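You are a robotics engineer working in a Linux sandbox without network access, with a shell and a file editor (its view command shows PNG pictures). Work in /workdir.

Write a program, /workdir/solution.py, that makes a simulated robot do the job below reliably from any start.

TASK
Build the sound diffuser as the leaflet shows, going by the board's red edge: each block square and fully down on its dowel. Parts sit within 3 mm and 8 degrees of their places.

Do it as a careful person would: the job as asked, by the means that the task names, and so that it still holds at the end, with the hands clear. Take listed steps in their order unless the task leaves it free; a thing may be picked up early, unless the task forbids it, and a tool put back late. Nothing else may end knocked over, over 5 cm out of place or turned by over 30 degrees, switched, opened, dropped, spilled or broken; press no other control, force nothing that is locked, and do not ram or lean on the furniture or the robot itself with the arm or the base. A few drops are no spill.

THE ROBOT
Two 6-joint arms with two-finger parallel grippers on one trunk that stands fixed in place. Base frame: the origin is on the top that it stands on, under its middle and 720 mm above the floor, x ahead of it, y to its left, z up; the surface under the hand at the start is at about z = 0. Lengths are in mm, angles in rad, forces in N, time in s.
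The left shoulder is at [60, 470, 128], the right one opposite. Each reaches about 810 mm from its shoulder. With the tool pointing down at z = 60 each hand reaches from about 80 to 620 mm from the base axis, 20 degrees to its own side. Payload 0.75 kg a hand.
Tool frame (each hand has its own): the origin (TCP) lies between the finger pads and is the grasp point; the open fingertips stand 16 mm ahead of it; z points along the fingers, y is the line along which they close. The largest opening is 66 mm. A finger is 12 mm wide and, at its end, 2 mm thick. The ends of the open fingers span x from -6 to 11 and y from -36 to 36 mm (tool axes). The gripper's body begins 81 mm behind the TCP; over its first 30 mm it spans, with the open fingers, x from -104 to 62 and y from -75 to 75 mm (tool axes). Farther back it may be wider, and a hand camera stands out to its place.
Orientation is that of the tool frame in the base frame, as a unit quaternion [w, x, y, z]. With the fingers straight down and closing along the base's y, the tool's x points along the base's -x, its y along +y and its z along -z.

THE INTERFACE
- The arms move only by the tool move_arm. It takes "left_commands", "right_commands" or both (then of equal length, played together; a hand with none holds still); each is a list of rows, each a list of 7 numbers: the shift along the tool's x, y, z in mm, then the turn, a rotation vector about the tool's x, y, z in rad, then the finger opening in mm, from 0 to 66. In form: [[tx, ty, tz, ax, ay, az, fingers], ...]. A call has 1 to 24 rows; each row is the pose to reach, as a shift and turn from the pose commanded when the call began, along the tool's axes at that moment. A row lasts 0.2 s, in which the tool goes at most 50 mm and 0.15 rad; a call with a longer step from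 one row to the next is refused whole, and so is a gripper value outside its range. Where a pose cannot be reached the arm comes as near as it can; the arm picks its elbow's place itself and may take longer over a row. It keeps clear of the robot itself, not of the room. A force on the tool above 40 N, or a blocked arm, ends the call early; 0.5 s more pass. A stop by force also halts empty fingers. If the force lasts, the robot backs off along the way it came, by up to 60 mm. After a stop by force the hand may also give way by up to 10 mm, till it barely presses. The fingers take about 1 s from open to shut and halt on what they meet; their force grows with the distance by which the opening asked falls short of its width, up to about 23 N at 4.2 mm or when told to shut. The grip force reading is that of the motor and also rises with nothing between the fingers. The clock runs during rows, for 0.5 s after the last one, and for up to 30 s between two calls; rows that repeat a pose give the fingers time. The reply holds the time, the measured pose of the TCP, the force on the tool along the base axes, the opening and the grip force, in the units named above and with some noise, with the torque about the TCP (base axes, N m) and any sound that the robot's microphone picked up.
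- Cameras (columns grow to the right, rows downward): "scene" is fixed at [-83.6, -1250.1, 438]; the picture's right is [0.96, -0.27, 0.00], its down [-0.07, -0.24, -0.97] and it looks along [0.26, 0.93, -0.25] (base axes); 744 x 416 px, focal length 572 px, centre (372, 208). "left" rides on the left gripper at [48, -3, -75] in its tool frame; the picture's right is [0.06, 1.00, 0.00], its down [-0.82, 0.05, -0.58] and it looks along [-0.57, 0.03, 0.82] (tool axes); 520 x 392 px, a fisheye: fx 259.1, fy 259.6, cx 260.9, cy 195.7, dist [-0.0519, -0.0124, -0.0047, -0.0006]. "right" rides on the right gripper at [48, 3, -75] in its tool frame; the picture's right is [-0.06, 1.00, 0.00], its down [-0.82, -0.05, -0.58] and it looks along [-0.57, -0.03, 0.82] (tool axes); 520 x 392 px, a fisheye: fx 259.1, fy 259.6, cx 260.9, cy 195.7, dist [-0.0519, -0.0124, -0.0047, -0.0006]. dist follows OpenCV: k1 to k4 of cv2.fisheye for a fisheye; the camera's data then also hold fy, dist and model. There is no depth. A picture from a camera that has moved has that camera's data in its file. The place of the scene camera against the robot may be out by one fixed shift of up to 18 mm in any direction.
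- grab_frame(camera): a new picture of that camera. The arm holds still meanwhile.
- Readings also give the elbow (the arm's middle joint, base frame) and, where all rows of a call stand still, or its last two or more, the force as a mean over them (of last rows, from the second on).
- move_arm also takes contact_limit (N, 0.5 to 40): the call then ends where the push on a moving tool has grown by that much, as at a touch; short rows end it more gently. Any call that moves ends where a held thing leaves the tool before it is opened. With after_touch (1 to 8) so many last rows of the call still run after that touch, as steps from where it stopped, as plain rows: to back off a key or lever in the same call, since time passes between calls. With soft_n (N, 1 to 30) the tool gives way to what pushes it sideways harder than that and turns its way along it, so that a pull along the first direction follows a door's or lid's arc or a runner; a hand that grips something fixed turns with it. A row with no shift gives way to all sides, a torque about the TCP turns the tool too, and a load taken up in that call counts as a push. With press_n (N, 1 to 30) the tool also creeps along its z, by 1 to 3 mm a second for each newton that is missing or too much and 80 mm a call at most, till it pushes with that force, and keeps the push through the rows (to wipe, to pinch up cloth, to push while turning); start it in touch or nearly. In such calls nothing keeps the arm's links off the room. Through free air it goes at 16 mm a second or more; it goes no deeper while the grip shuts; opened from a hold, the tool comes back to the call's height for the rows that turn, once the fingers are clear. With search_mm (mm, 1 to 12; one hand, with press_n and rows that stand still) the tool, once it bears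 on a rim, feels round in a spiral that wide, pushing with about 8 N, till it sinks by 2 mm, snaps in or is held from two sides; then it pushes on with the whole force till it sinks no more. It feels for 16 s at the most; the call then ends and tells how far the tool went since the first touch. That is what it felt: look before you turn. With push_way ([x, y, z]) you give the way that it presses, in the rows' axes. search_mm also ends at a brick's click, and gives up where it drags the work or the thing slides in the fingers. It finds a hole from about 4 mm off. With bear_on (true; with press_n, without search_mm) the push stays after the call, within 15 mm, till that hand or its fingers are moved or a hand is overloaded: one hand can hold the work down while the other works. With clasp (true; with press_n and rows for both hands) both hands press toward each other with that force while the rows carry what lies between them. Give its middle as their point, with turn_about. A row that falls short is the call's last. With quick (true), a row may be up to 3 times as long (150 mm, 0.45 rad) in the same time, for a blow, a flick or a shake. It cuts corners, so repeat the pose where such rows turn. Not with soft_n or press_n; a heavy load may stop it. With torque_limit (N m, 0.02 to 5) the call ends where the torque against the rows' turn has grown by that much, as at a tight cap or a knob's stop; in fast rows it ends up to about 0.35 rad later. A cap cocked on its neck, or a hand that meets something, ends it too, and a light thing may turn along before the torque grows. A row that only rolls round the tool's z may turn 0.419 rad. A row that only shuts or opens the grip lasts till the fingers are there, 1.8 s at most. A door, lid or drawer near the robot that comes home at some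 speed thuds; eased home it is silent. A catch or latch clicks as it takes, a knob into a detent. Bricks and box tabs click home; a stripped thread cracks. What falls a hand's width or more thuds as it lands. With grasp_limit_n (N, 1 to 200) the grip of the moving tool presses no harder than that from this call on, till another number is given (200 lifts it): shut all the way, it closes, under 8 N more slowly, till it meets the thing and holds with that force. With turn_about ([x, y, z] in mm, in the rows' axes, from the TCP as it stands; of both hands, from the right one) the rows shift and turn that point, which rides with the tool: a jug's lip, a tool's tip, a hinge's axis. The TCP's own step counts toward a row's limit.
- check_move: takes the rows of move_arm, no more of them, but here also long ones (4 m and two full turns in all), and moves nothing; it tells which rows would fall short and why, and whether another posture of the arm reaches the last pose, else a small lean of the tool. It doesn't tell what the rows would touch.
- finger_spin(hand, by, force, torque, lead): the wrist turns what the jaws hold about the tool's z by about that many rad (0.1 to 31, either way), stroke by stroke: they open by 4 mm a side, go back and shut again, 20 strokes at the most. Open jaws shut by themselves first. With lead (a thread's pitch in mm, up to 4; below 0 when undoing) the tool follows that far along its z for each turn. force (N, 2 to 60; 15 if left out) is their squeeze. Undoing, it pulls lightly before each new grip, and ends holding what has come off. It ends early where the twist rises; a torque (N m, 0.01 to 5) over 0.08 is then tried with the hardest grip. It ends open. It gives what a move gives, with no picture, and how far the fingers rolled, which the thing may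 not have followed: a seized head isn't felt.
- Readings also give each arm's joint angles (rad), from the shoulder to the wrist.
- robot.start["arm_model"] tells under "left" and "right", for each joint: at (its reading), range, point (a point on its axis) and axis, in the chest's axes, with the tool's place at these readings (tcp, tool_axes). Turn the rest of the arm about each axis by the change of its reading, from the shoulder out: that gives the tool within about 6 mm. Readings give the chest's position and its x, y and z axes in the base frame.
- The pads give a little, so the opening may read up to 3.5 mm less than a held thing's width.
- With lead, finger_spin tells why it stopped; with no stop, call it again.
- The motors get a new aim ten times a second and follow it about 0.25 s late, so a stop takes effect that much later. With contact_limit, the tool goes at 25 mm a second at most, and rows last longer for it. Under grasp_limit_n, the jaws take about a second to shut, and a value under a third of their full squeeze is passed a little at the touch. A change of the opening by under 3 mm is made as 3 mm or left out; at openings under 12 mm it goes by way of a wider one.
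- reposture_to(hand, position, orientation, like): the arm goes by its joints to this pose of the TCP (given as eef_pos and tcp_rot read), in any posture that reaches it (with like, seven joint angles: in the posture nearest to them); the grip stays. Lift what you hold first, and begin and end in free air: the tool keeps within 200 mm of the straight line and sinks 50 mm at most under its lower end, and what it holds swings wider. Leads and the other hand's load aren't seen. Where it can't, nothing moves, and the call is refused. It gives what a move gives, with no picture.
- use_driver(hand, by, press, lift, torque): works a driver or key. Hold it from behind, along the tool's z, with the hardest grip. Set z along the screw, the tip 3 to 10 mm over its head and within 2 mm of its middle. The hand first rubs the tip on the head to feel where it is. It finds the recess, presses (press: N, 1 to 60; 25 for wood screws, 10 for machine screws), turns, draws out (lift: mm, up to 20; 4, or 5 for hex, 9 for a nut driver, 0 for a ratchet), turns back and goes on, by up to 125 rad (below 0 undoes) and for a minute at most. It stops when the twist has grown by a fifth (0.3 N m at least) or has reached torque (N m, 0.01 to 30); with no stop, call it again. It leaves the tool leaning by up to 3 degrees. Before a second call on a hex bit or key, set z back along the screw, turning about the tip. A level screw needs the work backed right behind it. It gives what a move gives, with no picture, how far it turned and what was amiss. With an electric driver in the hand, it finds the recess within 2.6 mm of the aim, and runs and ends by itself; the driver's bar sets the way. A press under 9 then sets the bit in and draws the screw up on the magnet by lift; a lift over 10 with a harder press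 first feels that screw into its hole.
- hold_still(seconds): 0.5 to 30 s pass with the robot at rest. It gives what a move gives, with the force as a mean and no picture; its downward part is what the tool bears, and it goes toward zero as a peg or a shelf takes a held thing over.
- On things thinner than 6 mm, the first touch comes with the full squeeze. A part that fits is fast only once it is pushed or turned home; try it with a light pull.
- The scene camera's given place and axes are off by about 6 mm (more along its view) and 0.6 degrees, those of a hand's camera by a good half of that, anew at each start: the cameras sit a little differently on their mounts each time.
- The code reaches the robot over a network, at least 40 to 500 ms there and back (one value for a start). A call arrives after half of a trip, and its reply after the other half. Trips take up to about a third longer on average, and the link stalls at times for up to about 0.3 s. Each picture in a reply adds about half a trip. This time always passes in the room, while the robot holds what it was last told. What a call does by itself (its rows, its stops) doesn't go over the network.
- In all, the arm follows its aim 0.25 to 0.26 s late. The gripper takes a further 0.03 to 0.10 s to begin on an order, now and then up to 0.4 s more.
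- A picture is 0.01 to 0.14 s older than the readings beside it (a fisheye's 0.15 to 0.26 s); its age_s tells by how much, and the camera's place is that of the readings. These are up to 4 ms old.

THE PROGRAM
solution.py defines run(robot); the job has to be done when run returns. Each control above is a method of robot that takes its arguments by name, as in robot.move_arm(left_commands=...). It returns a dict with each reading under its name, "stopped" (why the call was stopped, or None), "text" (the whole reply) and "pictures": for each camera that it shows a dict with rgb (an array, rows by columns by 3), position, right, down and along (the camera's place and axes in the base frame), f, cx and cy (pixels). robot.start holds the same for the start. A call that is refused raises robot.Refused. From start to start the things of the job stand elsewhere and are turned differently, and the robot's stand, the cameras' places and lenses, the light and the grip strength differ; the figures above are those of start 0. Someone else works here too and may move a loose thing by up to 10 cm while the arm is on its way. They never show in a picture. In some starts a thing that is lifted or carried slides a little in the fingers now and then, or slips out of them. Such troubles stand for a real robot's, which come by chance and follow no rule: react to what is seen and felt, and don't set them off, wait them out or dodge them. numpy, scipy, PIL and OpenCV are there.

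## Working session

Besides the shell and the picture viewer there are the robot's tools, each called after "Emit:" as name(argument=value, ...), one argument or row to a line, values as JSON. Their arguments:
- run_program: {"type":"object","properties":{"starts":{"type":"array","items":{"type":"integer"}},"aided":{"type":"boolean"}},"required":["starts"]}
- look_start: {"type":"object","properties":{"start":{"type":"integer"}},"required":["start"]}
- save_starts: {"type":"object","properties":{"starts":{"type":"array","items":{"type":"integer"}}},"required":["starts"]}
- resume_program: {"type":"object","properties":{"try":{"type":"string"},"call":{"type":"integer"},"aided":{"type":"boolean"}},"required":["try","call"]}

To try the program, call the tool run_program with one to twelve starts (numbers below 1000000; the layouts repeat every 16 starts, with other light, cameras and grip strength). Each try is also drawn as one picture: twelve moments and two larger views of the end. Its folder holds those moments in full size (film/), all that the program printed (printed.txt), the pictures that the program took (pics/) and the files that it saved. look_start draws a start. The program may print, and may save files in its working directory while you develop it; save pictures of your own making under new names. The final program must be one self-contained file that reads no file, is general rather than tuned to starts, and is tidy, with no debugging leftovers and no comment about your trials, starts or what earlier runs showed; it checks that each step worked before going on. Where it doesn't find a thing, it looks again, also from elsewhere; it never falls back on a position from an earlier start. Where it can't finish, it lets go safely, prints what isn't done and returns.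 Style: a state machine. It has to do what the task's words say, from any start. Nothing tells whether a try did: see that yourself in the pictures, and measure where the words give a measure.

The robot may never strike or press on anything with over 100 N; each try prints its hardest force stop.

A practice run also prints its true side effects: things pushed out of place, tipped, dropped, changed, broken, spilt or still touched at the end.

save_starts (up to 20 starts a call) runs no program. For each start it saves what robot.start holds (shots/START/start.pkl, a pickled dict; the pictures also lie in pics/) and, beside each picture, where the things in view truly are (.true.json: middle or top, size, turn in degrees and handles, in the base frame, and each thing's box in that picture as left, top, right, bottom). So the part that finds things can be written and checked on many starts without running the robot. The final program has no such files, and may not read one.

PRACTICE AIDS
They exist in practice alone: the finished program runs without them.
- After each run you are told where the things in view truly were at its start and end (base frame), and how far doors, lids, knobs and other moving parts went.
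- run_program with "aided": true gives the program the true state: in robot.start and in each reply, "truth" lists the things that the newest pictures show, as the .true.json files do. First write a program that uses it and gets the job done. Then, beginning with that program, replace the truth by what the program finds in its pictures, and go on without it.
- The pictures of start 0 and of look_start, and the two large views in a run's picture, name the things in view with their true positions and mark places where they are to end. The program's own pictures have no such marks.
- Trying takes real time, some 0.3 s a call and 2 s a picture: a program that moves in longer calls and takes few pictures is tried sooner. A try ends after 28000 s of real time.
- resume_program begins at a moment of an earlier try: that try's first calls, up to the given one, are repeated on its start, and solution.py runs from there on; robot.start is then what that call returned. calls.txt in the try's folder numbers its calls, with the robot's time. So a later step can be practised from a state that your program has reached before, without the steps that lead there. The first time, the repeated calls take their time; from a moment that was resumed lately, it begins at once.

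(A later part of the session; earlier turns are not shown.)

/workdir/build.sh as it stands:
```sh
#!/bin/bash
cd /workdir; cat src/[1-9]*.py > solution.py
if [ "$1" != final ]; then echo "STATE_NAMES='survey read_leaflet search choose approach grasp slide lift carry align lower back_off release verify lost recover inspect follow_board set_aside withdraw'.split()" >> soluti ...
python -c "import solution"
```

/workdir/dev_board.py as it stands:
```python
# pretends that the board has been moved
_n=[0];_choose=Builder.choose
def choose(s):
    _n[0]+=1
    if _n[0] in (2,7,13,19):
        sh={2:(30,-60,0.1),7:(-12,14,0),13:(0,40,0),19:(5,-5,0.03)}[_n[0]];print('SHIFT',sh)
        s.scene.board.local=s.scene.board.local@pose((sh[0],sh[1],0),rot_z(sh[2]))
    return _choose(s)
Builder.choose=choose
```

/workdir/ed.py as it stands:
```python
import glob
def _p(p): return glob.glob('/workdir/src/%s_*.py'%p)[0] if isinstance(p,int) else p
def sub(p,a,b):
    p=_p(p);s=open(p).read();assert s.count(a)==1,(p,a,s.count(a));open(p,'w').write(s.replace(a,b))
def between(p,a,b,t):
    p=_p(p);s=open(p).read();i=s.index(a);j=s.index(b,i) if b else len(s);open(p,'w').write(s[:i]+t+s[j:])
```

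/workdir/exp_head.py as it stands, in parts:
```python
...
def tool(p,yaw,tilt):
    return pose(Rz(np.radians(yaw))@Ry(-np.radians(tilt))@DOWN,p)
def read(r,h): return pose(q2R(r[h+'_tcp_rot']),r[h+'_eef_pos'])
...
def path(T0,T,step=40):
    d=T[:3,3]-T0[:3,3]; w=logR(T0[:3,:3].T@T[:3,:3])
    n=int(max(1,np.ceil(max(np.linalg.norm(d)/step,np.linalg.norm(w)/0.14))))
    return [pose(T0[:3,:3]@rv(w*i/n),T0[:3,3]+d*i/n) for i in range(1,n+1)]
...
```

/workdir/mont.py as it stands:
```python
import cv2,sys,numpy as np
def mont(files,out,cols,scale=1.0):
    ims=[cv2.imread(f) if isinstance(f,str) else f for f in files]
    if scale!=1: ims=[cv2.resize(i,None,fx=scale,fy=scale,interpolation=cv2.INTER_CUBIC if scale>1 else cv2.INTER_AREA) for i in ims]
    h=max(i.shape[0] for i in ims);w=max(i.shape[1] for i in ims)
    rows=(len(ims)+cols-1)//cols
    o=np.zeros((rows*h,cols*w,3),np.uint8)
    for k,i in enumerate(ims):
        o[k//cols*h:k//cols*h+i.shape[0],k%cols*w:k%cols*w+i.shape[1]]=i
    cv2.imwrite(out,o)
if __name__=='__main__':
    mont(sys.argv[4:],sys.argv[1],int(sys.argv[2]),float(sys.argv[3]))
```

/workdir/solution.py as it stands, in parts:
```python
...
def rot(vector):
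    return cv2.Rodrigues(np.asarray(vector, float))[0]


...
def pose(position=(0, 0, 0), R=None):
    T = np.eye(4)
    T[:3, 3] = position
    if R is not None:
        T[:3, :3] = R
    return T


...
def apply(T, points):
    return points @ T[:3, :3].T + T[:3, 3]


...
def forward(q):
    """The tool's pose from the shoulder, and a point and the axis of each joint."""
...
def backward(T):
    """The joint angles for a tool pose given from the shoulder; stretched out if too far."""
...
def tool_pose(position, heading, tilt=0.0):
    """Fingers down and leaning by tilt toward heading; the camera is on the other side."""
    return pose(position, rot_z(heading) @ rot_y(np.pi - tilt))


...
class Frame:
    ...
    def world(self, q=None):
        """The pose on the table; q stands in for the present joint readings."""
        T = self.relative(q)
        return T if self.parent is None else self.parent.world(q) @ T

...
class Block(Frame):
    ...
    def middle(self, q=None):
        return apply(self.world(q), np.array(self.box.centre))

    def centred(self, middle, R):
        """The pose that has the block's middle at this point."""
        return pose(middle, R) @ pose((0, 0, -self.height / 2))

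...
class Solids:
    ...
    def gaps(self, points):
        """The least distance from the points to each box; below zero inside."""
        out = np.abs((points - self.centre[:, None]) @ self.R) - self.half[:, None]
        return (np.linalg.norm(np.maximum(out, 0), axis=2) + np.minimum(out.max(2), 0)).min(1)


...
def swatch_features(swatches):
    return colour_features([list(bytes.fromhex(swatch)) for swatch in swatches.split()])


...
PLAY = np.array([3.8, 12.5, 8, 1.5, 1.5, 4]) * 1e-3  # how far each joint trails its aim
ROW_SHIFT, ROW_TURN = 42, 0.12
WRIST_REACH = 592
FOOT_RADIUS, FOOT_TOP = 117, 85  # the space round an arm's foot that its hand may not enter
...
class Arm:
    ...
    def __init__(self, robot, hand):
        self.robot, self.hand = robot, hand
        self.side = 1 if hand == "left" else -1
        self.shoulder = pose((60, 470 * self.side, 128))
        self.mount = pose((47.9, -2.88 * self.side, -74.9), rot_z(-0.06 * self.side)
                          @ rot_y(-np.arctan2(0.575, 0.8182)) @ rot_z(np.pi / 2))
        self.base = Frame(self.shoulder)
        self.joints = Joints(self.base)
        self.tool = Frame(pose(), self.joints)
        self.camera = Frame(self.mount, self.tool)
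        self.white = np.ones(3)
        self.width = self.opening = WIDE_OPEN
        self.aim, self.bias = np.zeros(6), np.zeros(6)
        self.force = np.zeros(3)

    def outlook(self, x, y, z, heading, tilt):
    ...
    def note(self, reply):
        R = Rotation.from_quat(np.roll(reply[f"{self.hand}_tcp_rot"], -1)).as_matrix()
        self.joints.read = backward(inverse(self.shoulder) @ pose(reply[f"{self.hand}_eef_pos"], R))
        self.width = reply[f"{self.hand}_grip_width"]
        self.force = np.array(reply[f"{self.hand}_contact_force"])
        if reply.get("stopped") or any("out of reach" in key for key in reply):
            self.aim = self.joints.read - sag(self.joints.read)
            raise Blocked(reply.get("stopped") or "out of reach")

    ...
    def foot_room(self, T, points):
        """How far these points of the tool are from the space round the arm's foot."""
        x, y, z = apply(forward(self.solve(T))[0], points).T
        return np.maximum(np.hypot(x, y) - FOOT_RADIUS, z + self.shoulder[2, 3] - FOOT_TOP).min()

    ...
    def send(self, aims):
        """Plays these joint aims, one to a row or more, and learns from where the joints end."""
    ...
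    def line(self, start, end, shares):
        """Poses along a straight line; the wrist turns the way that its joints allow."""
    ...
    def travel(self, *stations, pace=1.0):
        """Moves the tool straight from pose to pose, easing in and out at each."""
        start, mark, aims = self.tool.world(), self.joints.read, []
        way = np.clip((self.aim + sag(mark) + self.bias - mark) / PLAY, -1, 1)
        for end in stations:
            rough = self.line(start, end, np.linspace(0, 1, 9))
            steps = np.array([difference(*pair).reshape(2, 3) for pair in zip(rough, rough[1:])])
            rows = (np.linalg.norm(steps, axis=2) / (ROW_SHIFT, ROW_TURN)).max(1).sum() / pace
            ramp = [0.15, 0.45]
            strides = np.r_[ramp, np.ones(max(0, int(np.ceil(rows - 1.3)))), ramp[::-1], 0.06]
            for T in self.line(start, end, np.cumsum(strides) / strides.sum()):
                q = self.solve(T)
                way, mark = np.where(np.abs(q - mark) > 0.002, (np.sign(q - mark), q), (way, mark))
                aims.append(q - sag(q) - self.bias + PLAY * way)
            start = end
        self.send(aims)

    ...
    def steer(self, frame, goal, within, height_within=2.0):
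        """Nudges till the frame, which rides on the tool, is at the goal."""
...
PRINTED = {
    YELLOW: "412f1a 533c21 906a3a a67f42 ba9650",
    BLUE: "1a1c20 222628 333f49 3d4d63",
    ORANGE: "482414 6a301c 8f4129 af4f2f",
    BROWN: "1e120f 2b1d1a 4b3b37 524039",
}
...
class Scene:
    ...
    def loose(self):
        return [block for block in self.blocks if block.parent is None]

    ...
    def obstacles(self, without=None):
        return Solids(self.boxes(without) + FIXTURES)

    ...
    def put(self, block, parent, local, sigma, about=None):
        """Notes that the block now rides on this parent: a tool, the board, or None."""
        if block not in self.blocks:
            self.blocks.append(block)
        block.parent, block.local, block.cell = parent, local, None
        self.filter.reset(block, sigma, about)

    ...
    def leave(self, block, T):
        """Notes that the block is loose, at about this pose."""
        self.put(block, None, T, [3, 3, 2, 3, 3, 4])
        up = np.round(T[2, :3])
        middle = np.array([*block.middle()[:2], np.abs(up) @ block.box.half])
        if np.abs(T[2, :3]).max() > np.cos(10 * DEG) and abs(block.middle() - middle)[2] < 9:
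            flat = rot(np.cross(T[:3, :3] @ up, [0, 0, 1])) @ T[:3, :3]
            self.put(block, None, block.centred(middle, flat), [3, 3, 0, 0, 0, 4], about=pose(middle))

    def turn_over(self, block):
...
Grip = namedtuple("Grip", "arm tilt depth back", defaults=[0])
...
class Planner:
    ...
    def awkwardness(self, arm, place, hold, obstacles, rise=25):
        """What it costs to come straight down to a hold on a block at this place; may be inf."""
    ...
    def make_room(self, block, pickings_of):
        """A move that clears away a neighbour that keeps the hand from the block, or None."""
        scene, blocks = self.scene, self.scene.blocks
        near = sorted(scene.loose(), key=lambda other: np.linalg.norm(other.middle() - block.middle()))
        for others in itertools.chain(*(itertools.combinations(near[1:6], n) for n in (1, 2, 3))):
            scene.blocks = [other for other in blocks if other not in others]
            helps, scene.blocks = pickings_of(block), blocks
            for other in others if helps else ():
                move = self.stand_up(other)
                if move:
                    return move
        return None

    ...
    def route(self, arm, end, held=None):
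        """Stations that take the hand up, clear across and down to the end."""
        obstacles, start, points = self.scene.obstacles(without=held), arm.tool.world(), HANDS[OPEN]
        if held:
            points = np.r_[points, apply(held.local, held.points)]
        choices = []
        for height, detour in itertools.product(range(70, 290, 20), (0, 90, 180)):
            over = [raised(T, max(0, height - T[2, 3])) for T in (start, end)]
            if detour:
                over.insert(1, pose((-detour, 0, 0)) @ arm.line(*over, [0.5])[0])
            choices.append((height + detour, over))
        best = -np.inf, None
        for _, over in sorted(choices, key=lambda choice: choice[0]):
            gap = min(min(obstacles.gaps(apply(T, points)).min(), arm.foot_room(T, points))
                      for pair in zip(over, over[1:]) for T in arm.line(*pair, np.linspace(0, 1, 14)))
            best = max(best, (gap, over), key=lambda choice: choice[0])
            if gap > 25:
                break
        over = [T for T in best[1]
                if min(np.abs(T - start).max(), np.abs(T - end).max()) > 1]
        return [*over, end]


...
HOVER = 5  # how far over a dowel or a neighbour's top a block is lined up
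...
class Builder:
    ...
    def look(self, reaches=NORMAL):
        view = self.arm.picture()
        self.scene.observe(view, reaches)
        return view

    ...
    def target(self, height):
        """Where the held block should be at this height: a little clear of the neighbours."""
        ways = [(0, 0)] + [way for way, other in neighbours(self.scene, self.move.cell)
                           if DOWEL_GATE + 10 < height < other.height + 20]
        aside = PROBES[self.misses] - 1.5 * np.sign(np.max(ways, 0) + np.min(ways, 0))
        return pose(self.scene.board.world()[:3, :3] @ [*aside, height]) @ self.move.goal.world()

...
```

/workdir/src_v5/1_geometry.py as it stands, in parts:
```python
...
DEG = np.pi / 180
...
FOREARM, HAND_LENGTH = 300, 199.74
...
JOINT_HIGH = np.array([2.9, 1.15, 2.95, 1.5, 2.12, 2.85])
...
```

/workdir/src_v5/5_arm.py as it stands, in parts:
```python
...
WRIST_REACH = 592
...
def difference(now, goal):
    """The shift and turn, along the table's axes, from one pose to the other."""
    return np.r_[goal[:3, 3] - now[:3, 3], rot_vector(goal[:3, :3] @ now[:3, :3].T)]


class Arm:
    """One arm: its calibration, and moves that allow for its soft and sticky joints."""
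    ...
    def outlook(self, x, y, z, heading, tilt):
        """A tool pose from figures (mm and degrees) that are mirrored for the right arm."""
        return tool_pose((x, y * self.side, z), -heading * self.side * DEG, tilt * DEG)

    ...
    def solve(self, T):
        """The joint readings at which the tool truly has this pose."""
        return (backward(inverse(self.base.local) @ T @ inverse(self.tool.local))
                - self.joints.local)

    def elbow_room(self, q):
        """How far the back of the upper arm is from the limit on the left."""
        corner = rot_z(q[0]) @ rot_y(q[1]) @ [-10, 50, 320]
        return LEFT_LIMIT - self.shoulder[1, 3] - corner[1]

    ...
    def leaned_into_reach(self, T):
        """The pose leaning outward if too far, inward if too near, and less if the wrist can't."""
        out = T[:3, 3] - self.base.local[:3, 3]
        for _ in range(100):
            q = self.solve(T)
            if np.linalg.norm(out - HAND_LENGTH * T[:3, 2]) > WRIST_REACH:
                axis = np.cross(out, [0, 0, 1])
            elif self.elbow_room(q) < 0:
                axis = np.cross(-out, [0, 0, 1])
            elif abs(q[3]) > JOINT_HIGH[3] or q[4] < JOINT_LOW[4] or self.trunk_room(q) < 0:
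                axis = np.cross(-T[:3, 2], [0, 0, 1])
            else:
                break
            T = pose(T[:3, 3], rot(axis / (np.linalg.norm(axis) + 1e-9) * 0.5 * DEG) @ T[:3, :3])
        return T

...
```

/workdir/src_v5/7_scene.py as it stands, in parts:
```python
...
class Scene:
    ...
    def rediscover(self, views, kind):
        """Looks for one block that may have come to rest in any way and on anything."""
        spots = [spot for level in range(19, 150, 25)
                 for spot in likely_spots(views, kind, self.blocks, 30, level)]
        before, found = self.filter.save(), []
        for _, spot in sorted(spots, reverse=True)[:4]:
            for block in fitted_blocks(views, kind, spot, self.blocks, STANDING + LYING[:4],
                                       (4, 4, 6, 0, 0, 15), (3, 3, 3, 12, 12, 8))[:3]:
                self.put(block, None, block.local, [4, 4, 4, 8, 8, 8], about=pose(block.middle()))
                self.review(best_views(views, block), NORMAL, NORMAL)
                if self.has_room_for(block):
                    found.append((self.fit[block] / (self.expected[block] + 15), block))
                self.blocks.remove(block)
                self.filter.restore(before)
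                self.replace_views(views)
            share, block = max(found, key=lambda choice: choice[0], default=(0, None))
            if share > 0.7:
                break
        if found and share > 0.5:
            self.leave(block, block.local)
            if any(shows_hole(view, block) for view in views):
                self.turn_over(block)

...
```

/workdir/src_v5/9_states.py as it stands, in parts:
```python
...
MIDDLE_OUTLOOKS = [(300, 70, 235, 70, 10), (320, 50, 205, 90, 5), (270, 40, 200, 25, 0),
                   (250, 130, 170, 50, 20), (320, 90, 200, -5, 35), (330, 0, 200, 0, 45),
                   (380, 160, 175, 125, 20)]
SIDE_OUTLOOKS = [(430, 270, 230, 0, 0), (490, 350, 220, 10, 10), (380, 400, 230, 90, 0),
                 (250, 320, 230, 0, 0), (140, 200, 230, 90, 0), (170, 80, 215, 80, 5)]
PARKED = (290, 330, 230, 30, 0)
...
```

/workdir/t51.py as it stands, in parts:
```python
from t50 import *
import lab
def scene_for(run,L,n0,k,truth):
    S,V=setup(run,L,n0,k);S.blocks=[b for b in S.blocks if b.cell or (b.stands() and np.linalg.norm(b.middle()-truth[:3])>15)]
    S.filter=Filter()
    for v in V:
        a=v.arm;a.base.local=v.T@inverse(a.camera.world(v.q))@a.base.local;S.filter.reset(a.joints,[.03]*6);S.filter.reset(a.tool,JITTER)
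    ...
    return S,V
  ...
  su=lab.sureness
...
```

```bash
cd /workdir && cat lab.py | head -20; cat > t52.py <<'E'
from lab import *
for hand in ('left','right'):
    a=Arm(None,hand)
    for turn in (0,25):
      for o in MIDDLE_OUTLOOKS+SIDE_OUTLOOKS+[PARKED]:
        x,y,z,h,t=o
        T=a.outlook(x,y,max(z,215) if turn else z,h-turn,t);L=a.leaned_into_reach(T)
        print(hand,turn,o,a.solve(T).round(2)[3:5],a.solve(L).round(2)[3:5],'lean %.1f'%(np.linalg.norm(difference(T,L)[3:])/DEG), 'elbow %.0f'%a.elbow_room(a.solve(L)))
E
./build.sh; python t52.py
```

```text
import glob,pickle,time,sys
for f in sorted(glob.glob('/workdir/src/*.py')): exec(compile(open(f).read(),f,'exec'))
from mont import mont
np.set_printoptions(precision=2,suppress=True,linewidth=200)
COL=np.array([(0,230,255),(255,80,0),(0,120,255),(30,50,120),(0,0,255),(130,180,200),(90,90,90)],np.float32)
def classes(v): return (COLOUR_TABLE[v.index]@COL).astype(np.uint8)
def draw(v,boxes,sc=2,reach=2):
    im=np.clip(v.rgb[...,::-1],0,255).astype(np.uint8).copy();im[~v.free]=im[~v.free]*.7+[40,0,0]
    im=cv2.resize(im,None,fx=sc,fy=sc,interpolation=cv2.INTER_CUBIC)
    S=Solids(boxes,v.q);E=find_edges(v,S,reach)
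    if E is not None:
      for a,b,w,n in zip(v.project(S.points(E.box,E.unit)),E.target,E.weight,E.normal):
        e=(b-a)@n
        cv2.circle(im,tuple(((a+.5)*sc*16-8).astype(int).tolist()),18,(0,0,255) if w<.01 else (0,255,0) if abs(e)<1 else (255,0,255),-1,cv2.LINE_AA,4)
    return im
def xyy(T): return np.r_[T[:2,3],np.arctan2(T[1,0],T[0,0])/DEG]
def truthblocks(th):
    K={v:k for k,v in HEIGHTS.items()}
    return [Block(K[int(t['size'][2])],pose([*t['centre'][:2],0],rot_z(t['yaw']*DEG))) for t in th]
def labelled(v,boxes,n=150,rng=np.random.default_rng(0)):
left 0 (300, 70, 235, 70, 10) [-0.04  1.5 ] [-0.04  1.5 ] lean 0.0 elbow 153
left 0 (320, 50, 205, 90, 5) [-0.05  1.59] [-0.05  1.59] lean 0.0 elbow 197
left 0 (270, 40, 200, 25, 0) [0.   1.65] [0.   1.65] lean 0.0 elbow 208
left 0 (250, 130, 170, 50, 20) [0.09 0.98] [0.09 0.98] lean 0.0 elbow 61
left 0 (320, 90, 200, -5, 35) [0.61 1.29] [0.61 1.29] lean 0.0 elbow 153
left 0 (330, 0, 200, 0, 45) [0.78 1.32] [0.78 1.32] lean 0.0 elbow 236
left 0 (380, 160, 175, 125, 20) [-0.35  1.46] [-0.35  1.46] lean 0.0 elbow 124
left 0 (430, 270, 230, 0, 0) [0.   1.64] [0.   1.64] lean 0.0 elbow 101
left 0 (490, 350, 220, 10, 10) [0.02 1.41] [0.02 1.41] lean 0.0 elbow 83
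left 0 (380, 400, 230, 90, 0) [-0.    1.56] [-0.    1.56] lean 0.0 elbow 60
left 0 (250, 320, 230, 0, 0) [0.   1.58] [0.   1.59] lean 1.0 elbow 0
left 0 (140, 200, 230, 90, 0) [-0.    1.56] [-0.    1.56] lean 0.0 elbow 17
left 0 (170, 80, 215, 80, 5) [-0.01  1.46] [-0.01  1.46] lean 0.0 elbow 124
left 0 (290, 330, 230, 30, 0) [0.   1.56] [0.   1.56] lean 0.0 elbow 22
left 25 (300, 70, 235, 70, 10) [0.05 1.5 ] [0.05 1.5 ] lean 0.0 elbow 156
left 25 (320, 50, 205, 90, 5) [-0.01  1.61] [-0.01  1.61] lean 0.0 elbow 197
left 25 (270, 40, 200, 25, 0) [0.   1.71] [0.   1.71] lean 0.0 elbow 210
left 25 (250, 130, 170, 50, 20) [0.25 1.22] [0.25 1.22] lean 0.0 elbow 68
left 25 (320, 90, 200, -5, 35) [0.6  1.65] [0.6  1.65] lean 0.0 elbow 203
left 25 (330, 0, 200, 0, 45) [0.8  1.83] [0.8  1.81] lean 1.0 elbow 312
left 25 (380, 160, 175, 125, 20) [-0.32  1.39] [-0.32  1.39] lean 0.0 elbow 105
left 25 (430, 270, 230, 0, 0) [0.   1.64] [0.   1.64] lean 0.0 elbow 101
left 25 (490, 350, 220, 10, 10) [0.1  1.44] [0.1  1.44] lean 0.0 elbow 87
left 25 (380, 400, 230, 90, 0) [-0.    1.56] [-0.    1.56] lean 0.0 elbow 60
left 25 (250, 320, 230, 0, 0) [0.   1.58] [0.   1.59] lean 1.0 elbow 0
left 25 (140, 200, 230, 90, 0) [0.   1.56] [0.   1.56] lean 0.0 elbow 17
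left 25 (170, 80, 215, 80, 5) [0.03 1.47] [0.03 1.47] lean 0.0 elbow 126
left 25 (290, 330, 230, 30, 0) [0.   1.56] [0.   1.56] lean 0.0 elbow 22
right 0 (300, 70, 235, 70, 10) [0.04 1.5 ] [0.04 1.5 ] lean 0.0 elbow 971
right 0 (320, 50, 205, 90, 5) [0.05 1.59] [0.05 1.59] lean 0.0 elbow 925
right 0 (270, 40, 200, 25, 0) [-0.    1.65] [-0.    1.65] lean 0.0 elbow 924
right 0 (250, 130, 170, 50, 20) [-0.09  0.98] [-0.09  0.98] lean 0.0 elbow 1070
right 0 (320, 90, 200, -5, 35) [-0.61  1.29] [-0.61  1.29] lean 0.0 elbow 988
right 0 (330, 0, 200, 0, 45) [-0.78  1.32] [-0.78  1.32] lean 0.0 elbow 914
right 0 (380, 160, 175, 125, 20) [0.35 1.46] [0.35 1.46] lean 0.0 elbow 970
right 0 (430, 270, 230, 0, 0) [-0.    1.64] [-0.    1.64] lean 0.0 elbow 987
right 0 (490, 350, 220, 10, 10) [-0.02  1.41] [-0.02  1.41] lean 0.0 elbow 997
right 0 (380, 400, 230, 90, 0) [0.   1.56] [0.   1.56] lean 0.0 elbow 1018
right 0 (250, 320, 230, 0, 0) [-0.    1.58] [-0.    1.58] lean 0.0 elbow 1099
right 0 (140, 200, 230, 90, 0) [0.   1.56] [0.   1.56] lean 0.0 elbow 1131
right 0 (170, 80, 215, 80, 5) [0.01 1.46] [0.01 1.46] lean 0.0 elbow 1024
right 0 (290, 330, 230, 30, 0) [-0.    1.56] [-0.    1.56] lean 0.0 elbow 1069
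right 25 (300, 70, 235, 70, 10) [-0.05  1.5 ] [-0.05  1.5 ] lean 0.0 elbow 971
right 25 (320, 50, 205, 90, 5) [0.01 1.61] [0.01 1.61] lean 0.0 elbow 926
right 25 (270, 40, 200, 25, 0) [-0.    1.71] [-0.    1.71] lean 0.0 elbow 922
right 25 (250, 130, 170, 50, 20) [-0.25  1.22] [-0.25  1.22] lean 0.0 elbow 1069
right 25 (320, 90, 200, -5, 35) [-0.6   1.65] [-0.6   1.65] lean 0.0 elbow 939
right 25 (330, 0, 200, 0, 45) [-0.8   1.83] [-0.8   1.81] lean 1.0 elbow 838
right 25 (380, 160, 175, 125, 20) [0.32 1.39] [0.32 1.39] lean 0.0 elbow 990
right 25 (430, 270, 230, 0, 0) [-0.    1.64] [-0.    1.64] lean 0.0 elbow 987
right 25 (490, 350, 220, 10, 10) [-0.1   1.44] [-0.1   1.44] lean 0.0 elbow 994
right 25 (380, 400, 230, 90, 0) [0.   1.56] [0.   1.56] lean 0.0 elbow 1018
right 25 (250, 320, 230, 0, 0) [-0.    1.58] [-0.    1.58] lean 0.0 elbow 1099
right 25 (140, 200, 230, 90, 0) [-0.    1.56] [-0.    1.56] lean 0.0 elbow 1131
right 25 (170, 80, 215, 80, 5) [-0.03  1.47] [-0.03  1.47] lean 0.0 elbow 1024
right 25 (290, 330, 230, 30, 0) [-0.    1.56] [-0.    1.56] lean 0.0 elbow 1069
```

```bash
cd /workdir && cat > e.py <<'E'
from ed import *
sub(5,"""            q = self.solve(T)
            if np.linalg.norm(out - HAND_LENGTH * T[:3, 2]) > WRIST_REACH:
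""","""            q = self.solve(T)
            if np.linalg.norm(out - HAND_LENGTH * T[:3, 2]) > WRIST_REACH or q[4] > JOINT_HIGH[4]:
""")
sub(7,"(3, 3, 3, 12, 12, 8))[:3]:","(3, 3, 3, 12, 12, 8)):")
E
PYTHONPATH=. python e.py; export OMP_NUM_THREADS=1; (time python t51.py 027_start50 136) 2>&1 | tail -20; (time python t51.py 027_start60 128) 2>&1 | tail -20
```

```text
  sure 0.83 [  42.78 -229.1    15.76] [ 0.07 -0.09  0.99]
  sure 0.83 [  42.94 -229.14   16.36] [ 0.04 -0.05  1.  ]
  sure 0.78 [  42.3  -228.96   16.92] [ 0.91  0.24 -0.33]
  sure 0.86 [  42.68 -229.07   16.52] [-0.39  0.92 -0.  ]
  sure 0.86 [  42.81 -229.73   17.8 ] [-0.36  0.93 -0.  ]
  sure 0.86 [  42.95 -229.61   17.5 ] [-0.37  0.93 -0.  ]
  room True 52 115 [  44.15 -231.5    21.18] [-0.37  0.92 -0.12] all 0.79
  room True 51 113 [  44.02 -231.56   20.63] [-0.38  0.92 -0.11] all 0.80
  room True 52 115 [  44.16 -231.46   20.73] [-0.38  0.92 -0.11] all 0.79
  room True 107 114 [  42.6  -229.73   15.34] [-0.   -0.01  1.  ] all 0.87
  room True 102 111 [  42.57 -229.67   15.28] [-0.   -0.01  1.  ] all 0.86
  room True 48 119 [  40.76 -231.96   16.56] [ 0.81  0.41 -0.42] all 0.78
[  43. -230.   15.   -0.   -0.    1.] 1 [  42.6  -229.73   15.  ] [-0. -0.  1.]

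real	0m4.840s
user	0m4.778s
sys	0m0.060s
  sure 0.72 [231.95 267.56  13.75] [-0.24 -0.03  0.97]
  sure 0.72 [232.17 266.76  14.66] [-0.21 -0.01  0.98]
  sure 0.73 [230.09 266.22  14.72] [ 1.   -0.03  0.01]
  sure 0.76 [233.08 268.78  13.4 ] [ 0.16  0.99 -0.02]
  sure 0.76 [233.26 268.72  12.09] [ 0.13  0.99 -0.02]
  sure 0.73 [230.3  266.05  16.  ] [-1.    0.03 -0.  ]
  room False 55 90 [232.63 269.04  11.4 ] [ 0.11  0.99 -0.02] all 0.88
  room False 54 89 [232.61 269.05  11.38] [ 0.11  0.99 -0.02] all 0.87
  room True 59 94 [229.14 265.24  19.98] [ 0.98 -0.09 -0.15] all 0.87
  room True 59 94 [229.15 265.26  20.01] [-0.98  0.09  0.15] all 0.87
  room True 84 91 [231.14 265.65  14.71] [-0.03 -0.    1.  ] all 0.90
  room True 84 91 [231.15 265.65  14.71] [-0.03 -0.    1.  ] all 0.90
[229.  265.   19.   -1.    0.1   0. ] 1 [231.14 265.65  15.  ] [-0. -0.  1.]

real	0m4.403s
user	0m4.334s
sys	0m0.068s
```

```bash
cd /workdir && rm -rf src_v6 && cp -r src src_v6 && ./build.sh final && wc solution.py && awk 'length>102{print FILENAME": "FNR": "length}' solution.py; (python -m pyflakes solution.py || true) 2>&1 | head; python - <<'E'
import ast,re,collections
s=open('solution.py').read();t=ast.parse(s)
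names=collections.Counter(re.findall(r'[A-Za-z_]\w*',s))
for n in ast.walk(t):
    if isinstance(n,(ast.FunctionDef,ast.ClassDef)) and names[n.name]<2: print('unused',n.name)
    if isinstance(n,ast.Name) and isinstance(n.ctx,ast.Store) and names[n.id]<2: print('unused var',n.id)
    if isinstance(n,ast.Attribute) and isinstance(n.ctx,ast.Store):
        loads=[m for m in ast.walk(t) if isinstance(m,ast.Attribute) and m.attr==n.attr and isinstance(m.ctx,ast.Load)]
        if not loads: print('unread attr',n.attr,n.lineno)
    if isinstance(n,ast.FunctionDef):
        used={m.id for m in ast.walk(n) if isinstance(m,ast.Name) and isinstance(m.ctx,ast.Load)}
        for a in n.args.args:
            if a.arg not in used and a.arg not in('self','cls'): print('unused arg',n.name,a.arg)
        for m in ast.walk(n):
            if isinstance(m,ast.Name) and isinstance(m.ctx,ast.Store) and m.id not in used and m.id!='_': print('unused local',n.name,m.id)
print(re.findall(r'.*(?:open\(|pickle|truth|print\().*',s))
E
```

```text
 1845  9854 85943 solution.py
solution.py: 753: 104
solution.py: 1421: 103
solution.py: 1435: 103
python3.13: No module named pyflakes
unused arg relative q
unread attr force 618
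unread attr force 633
['def in_the_open(view, block, others):', '    free, mask = in_the_open(view, block, others), view.silhouette(block)', '    maps = [(2 * COLOUR_TABLE[view.index, block.kind] - 1) * in_the_open(view, block, others)', '                print(f"Giving up: {reason}.")', '            print("Not done: no block is set.")', '            print(f"Not done: the {NAMES[self.scene.plan[cell]]} block in row {cell[0] + 1} from "']
```

```bash
cd /workdir && grep -n "force" dev_tail.py dev_drop*.py dev_board.py | head; sed -n '753p;1421p;1435p' solution.py; awk 'length>100{print FNR": "$0}' solution.py
```

```text
dev_tail.py:51:_wrap(Arm,'nudge',before=_nb,after=lambda s,r,fr,goal,square=True: print('      nudge',len(s.robot.log),'zs'[square]+' %.1f'%goal[2,3],'was',s._was[:3],'now',_d(difference(goal,fr.world())),'dq',((s.joints.read-s._q)*1e3).round(),'bias',(s.bias*1e3).round(),'F',s.force.round()))
dev_drop.py:1:# forced drops for testing the recovery
dev_drop2.py:1:# forced drops near the pick place
        self.send([backward(pose(T[:3, 3] + share * shift @ axes, rot(share * turn @ axes) @ T[:3, :3]))
                cost += self.awkwardness(arm, place, hold, others) + 6 / min(room, 15) + 6 / len(after)
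        near = sorted(scene.loose(), key=lambda other: np.linalg.norm(other.middle() - block.middle()))
689:             step = np.linalg.norm(difference(forward(last)[0], forward(aim)[0]).reshape(2, 3), axis=1)
745:         shift = plain = wanted[:3] + np.cross(turn, difference(frame.world(), self.tool.world())[:3])
753:         self.send([backward(pose(T[:3, 3] + share * shift @ axes, rot(share * turn @ axes) @ T[:3, :3]))
862:         likeness = np.array([np.exp(-0.5 * ((look[:, None] - swatch_features(s)) ** 2).sum(2)).sum(1)
1157:             self.put(block, None, block.centred(middle, flat), [3, 3, 0, 0, 0, 4], about=pose(middle))
1251:     return tool_pose((0, 0, block.height - grip.depth), 0, grip.tilt * DEG) @ pose((0, 0, -grip.back))
1295:         self.grips = [Grip(*grip) for grip in itertools.product(arms, (0, 10, 20, 28, -12), (6, 15))]
1421:                 cost += self.awkwardness(arm, place, hold, others) + 6 / min(room, 15) + 6 / len(after)
1435:         near = sorted(scene.loose(), key=lambda other: np.linalg.norm(other.middle() - block.middle()))
1467:                       for pair in zip(over, over[1:]) for T in arm.line(*pair, np.linspace(0, 1, 14)))
1753:         self.arm.steer(self.block, self.target(self.gates[0] + HOVER + 7), within=3, height_within=3)
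```

```bash
cd /workdir && cat > e.py <<'E'
from ed import *
sub(5,"        self.force = np.zeros(3)\n","")
sub(5,"""        self.force = np.array(reply[f"{self.hand}_contact_force"])\n""","")
sub('/workdir/dev_tail.py',"s.force.round()","np.round(s.robot.log[-1][2][s.hand+'_contact_force'])")
sub(5,"""            step = np.linalg.norm(difference(forward(last)[0], forward(aim)[0]).reshape(2, 3), axis=1)
            path.extend(np.linspace(last, aim, 2 + int(max(step / (48, 0.14))))[1:])
""","""            step = difference(forward(last)[0], forward(aim)[0]).reshape(2, 3)
            rows = 1 + int(max(np.linalg.norm(step, axis=1) / LONGEST_ROW))
            path.extend(np.linspace(last, aim, 1 + rows)[1:])
""")
sub(5,"ROW_SHIFT, ROW_TURN = 42, 0.12\n","USUAL_ROW, LONGEST_ROW = (42, 0.12), (48, 0.14)  # shift and turn\n")
sub(5,"/ (ROW_SHIFT, ROW_TURN))","/ USUAL_ROW)")
sub(5,"""        shift = plain = wanted[:3] + np.cross(turn, difference(frame.world(), self.tool.world())[:3])
""","""        lever = difference(frame.world(), self.tool.world())[:3]
        shift = plain = wanted[:3] + np.cross(turn, lever)
""")
sub(5,"""        self.send([backward(pose(T[:3, 3] + share * shift @ axes, rot(share * turn @ axes) @ T[:3, :3]))
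                   for share in shares])
""","""        self.send([backward(pose(T[:3, 3] + share * shift @ axes,
                                 rot(share * turn @ axes) @ T[:3, :3])) for share in shares])
""")
sub(6,"""        likeness = np.array([np.exp(-0.5 * ((look[:, None] - swatch_features(s)) ** 2).sum(2)).sum(1)
                             for s in PRINTED.values()]).T
""","""        gaps = [look[:, None] - swatch_features(swatches) for swatches in PRINTED.values()]
        likeness = np.array([np.exp(-0.5 * (gap ** 2).sum(2)).sum(1) for gap in gaps]).T
""")
sub(7,"""            flat = rot(np.cross(T[:3, :3] @ up, [0, 0, 1])) @ T[:3, :3]
            self.put(block, None, block.centred(middle, flat), [3, 3, 0, 0, 0, 4], about=pose(middle))
""","""            flat = block.centred(middle, rot(np.cross(T[:3, :3] @ up, [0, 0, 1])) @ T[:3, :3])
            self.put(block, None, flat, [3, 3, 0, 0, 0, 4], about=pose(middle))
""")
sub(8,"""    return tool_pose((0, 0, block.height - grip.depth), 0, grip.tilt * DEG) @ pose((0, 0, -grip.back))
""","""    pinch = tool_pose((0, 0, block.height - grip.depth), 0, grip.tilt * DEG)
    return pinch @ pose((0, 0, -grip.back))
""")
sub(8,"""        self.grips = [Grip(*grip) for grip in itertools.product(arms, (0, 10, 20, 28, -12), (6, 15))]
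""","""        self.grips = [Grip(arm, tilt, depth)
                      for arm in arms for tilt in (0, 10, 20, 28, -12) for depth in (6, 15)]
""")
sub(8,"""                cost += self.awkwardness(arm, place, hold, others) + 6 / min(room, 15) + 6 / len(after)
""","""                cost += self.awkwardness(arm, place, hold, others)
                cost += 6 / min(room, 15) + 6 / len(after)
""")
sub(8,"""        scene, blocks = self.scene, self.scene.blocks
        near = sorted(scene.loose(), key=lambda other: np.linalg.norm(other.middle() - block.middle()))
""","""        scene, blocks, middle = self.scene, self.scene.blocks, block.middle()
        near = sorted(scene.loose(), key=lambda other: np.linalg.norm(other.middle() - middle))
""")
sub(8,"""            gap = min(min(obstacles.gaps(apply(T, points)).min(), arm.foot_room(T, points))
                      for pair in zip(over, over[1:]) for T in arm.line(*pair, np.linspace(0, 1, 14)))
""","""            way = [T for pair in zip(over, over[1:]) for T in arm.line(*pair, np.linspace(0, 1, 14))]
            gap = min(min(obstacles.gaps(apply(T, points)).min(), arm.foot_room(T, points))
                      for T in way)
""")
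sub(8,"""            way = [T for pair in zip(over, over[1:]) for T in arm.line(*pair, np.linspace(0, 1, 14))]
""","""            way = [T for leg in zip(over, over[1:]) for T in arm.line(*leg, np.linspace(0, 1, 14))]
""")
sub(9,"""        self.arm.steer(self.block, self.target(self.gates[0] + HOVER + 7), within=3, height_within=3)
""","""        above = self.target(self.gates[0] + HOVER + 7)
        self.arm.steer(self.block, above, within=3, height_within=3)
""")
E
PYTHONPATH=. python e.py && ./build.sh final && awk 'length>100{print FNR": "$0}' solution.py; diff -r src src_v6 | head -120; sed -n 1,30p dev_tail.py
```

```text
diff -r src/5_arm.py src_v6/5_arm.py
7c7
< USUAL_ROW, LONGEST_ROW = (42, 0.12), (48, 0.14)  # shift and turn
---
> ROW_SHIFT, ROW_TURN = 42, 0.12
49a50
>         self.force = np.zeros(3)
63a65
>         self.force = np.array(reply[f"{self.hand}_contact_force"])
119,121c121,122
<             step = difference(forward(last)[0], forward(aim)[0]).reshape(2, 3)
<             rows = 1 + int(max(np.linalg.norm(step, axis=1) / LONGEST_ROW))
<             path.extend(np.linspace(last, aim, 1 + rows)[1:])
---
>             step = np.linalg.norm(difference(forward(last)[0], forward(aim)[0]).reshape(2, 3), axis=1)
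>             path.extend(np.linspace(last, aim, 2 + int(max(step / (48, 0.14))))[1:])
153c154
<             rows = (np.linalg.norm(steps, axis=2) / USUAL_ROW).max(1).sum() / pace
---
>             rows = (np.linalg.norm(steps, axis=2) / (ROW_SHIFT, ROW_TURN)).max(1).sum() / pace
176,177c177
<         lever = difference(frame.world(), self.tool.world())[:3]
<         shift = plain = wanted[:3] + np.cross(turn, lever)
---
>         shift = plain = wanted[:3] + np.cross(turn, difference(frame.world(), self.tool.world())[:3])
185,186c185,186
<         self.send([backward(pose(T[:3, 3] + share * shift @ axes,
<                                  rot(share * turn @ axes) @ T[:3, :3])) for share in shares])
---
>         self.send([backward(pose(T[:3, 3] + share * shift @ axes, rot(share * turn @ axes) @ T[:3, :3]))
>                    for share in shares])
diff -r src/6_finding.py src_v6/6_finding.py
99,100c99,100
<         gaps = [look[:, None] - swatch_features(swatches) for swatches in PRINTED.values()]
<         likeness = np.array([np.exp(-0.5 * (gap ** 2).sum(2)).sum(1) for gap in gaps]).T
---
>         likeness = np.array([np.exp(-0.5 * ((look[:, None] - swatch_features(s)) ** 2).sum(2)).sum(1)
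>                              for s in PRINTED.values()]).T
diff -r src/7_scene.py src_v6/7_scene.py
184,185c184,185
<             flat = block.centred(middle, rot(np.cross(T[:3, :3] @ up, [0, 0, 1])) @ T[:3, :3])
<             self.put(block, None, flat, [3, 3, 0, 0, 0, 4], about=pose(middle))
---
>             flat = rot(np.cross(T[:3, :3] @ up, [0, 0, 1])) @ T[:3, :3]
>             self.put(block, None, block.centred(middle, flat), [3, 3, 0, 0, 0, 4], about=pose(middle))
diff -r src/8_planning.py src_v6/8_planning.py
14,15c14
<     pinch = tool_pose((0, 0, block.height - grip.depth), 0, grip.tilt * DEG)
<     return pinch @ pose((0, 0, -grip.back))
---
>     return tool_pose((0, 0, block.height - grip.depth), 0, grip.tilt * DEG) @ pose((0, 0, -grip.back))
59,60c58
<         self.grips = [Grip(arm, tilt, depth)
<                       for arm in arms for tilt in (0, 10, 20, 28, -12) for depth in (6, 15)]
---
>         self.grips = [Grip(*grip) for grip in itertools.product(arms, (0, 10, 20, 28, -12), (6, 15))]
186,187c184
<                 cost += self.awkwardness(arm, place, hold, others)
<                 cost += 6 / min(room, 15) + 6 / len(after)
---
>                 cost += self.awkwardness(arm, place, hold, others) + 6 / min(room, 15) + 6 / len(after)
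200,201c197,198
<         scene, blocks, middle = self.scene, self.scene.blocks, block.middle()
<         near = sorted(scene.loose(), key=lambda other: np.linalg.norm(other.middle() - middle))
---
>         scene, blocks = self.scene, self.scene.blocks
>         near = sorted(scene.loose(), key=lambda other: np.linalg.norm(other.middle() - block.middle()))
232d228
<             way = [T for leg in zip(over, over[1:]) for T in arm.line(*leg, np.linspace(0, 1, 14))]
234c230
<                       for T in way)
---
>                       for pair in zip(over, over[1:]) for T in arm.line(*pair, np.linspace(0, 1, 14)))
diff -r src/9_states.py src_v6/9_states.py
280,281c280
<         above = self.target(self.gates[0] + HOVER + 7)
<         self.arm.steer(self.block, above, within=3, height_within=3)
---
>         self.arm.steer(self.block, self.target(self.gates[0] + HOVER + 7), within=3, height_within=3)


# ================= development wrapper
import pickle,traceback,time as _time,os
np.set_printoptions(precision=1,suppress=True,linewidth=220)
class _Rec:
    def __init__(s,robot): s.r=robot;s.log=[];s.Refused=robot.Refused;s.start=robot.start;s.t=0;s.truth=None
    def __getattr__(s,name):
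        def f(**k):
            try: r=getattr(s.r,name)(**k)
            except s.Refused as e: s.log.append((name,k,str(e)));print('REFUSED',name,e);raise
            c={a:b for a,b in r.items() if a!='pictures'};c['pictures']={h:{a:b for a,b in p.items() if a!='rgb'} for h,p in (r.get('pictures') or {}).items()}
            s.log.append((name,k,c));s.t=r.get('t',s.t)
            for a,b in r.items():
                if 'sound' in a or 'out of reach' in a or (a=='stopped' and b): print('  !!',len(s.log),a,b)
            return r
        return f
_B=None
def _d(x): return np.r_[x[:3],x[3:]/DEG]
def _wrap(cls,name,after=None,before=None):
    g=getattr(cls,name)
    def f(s,*a,**k):
        if before: before(s,*a,**k)
        r=g(s,*a,**k)
        if after: after(s,r,*a,**k)
        return r
    f.__name__=name;setattr(cls,name,f)
def _state(n):
    def b(s):
        m=s.move;x=''
```

```bash
cd /workdir && rm -rf src_v6 && cp -r src src_v6 && ./build.sh final && cp solution.py final_v6.txt && md5sum solution.py && tail -5 solution.py
```

```text
5ae0a26ac3d1e4bc0054ff73bd73894a  solution.py
                  f"the red edge, column {cell[1] + 1} from the left.")


def run(robot):
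    Builder(robot).run()
```

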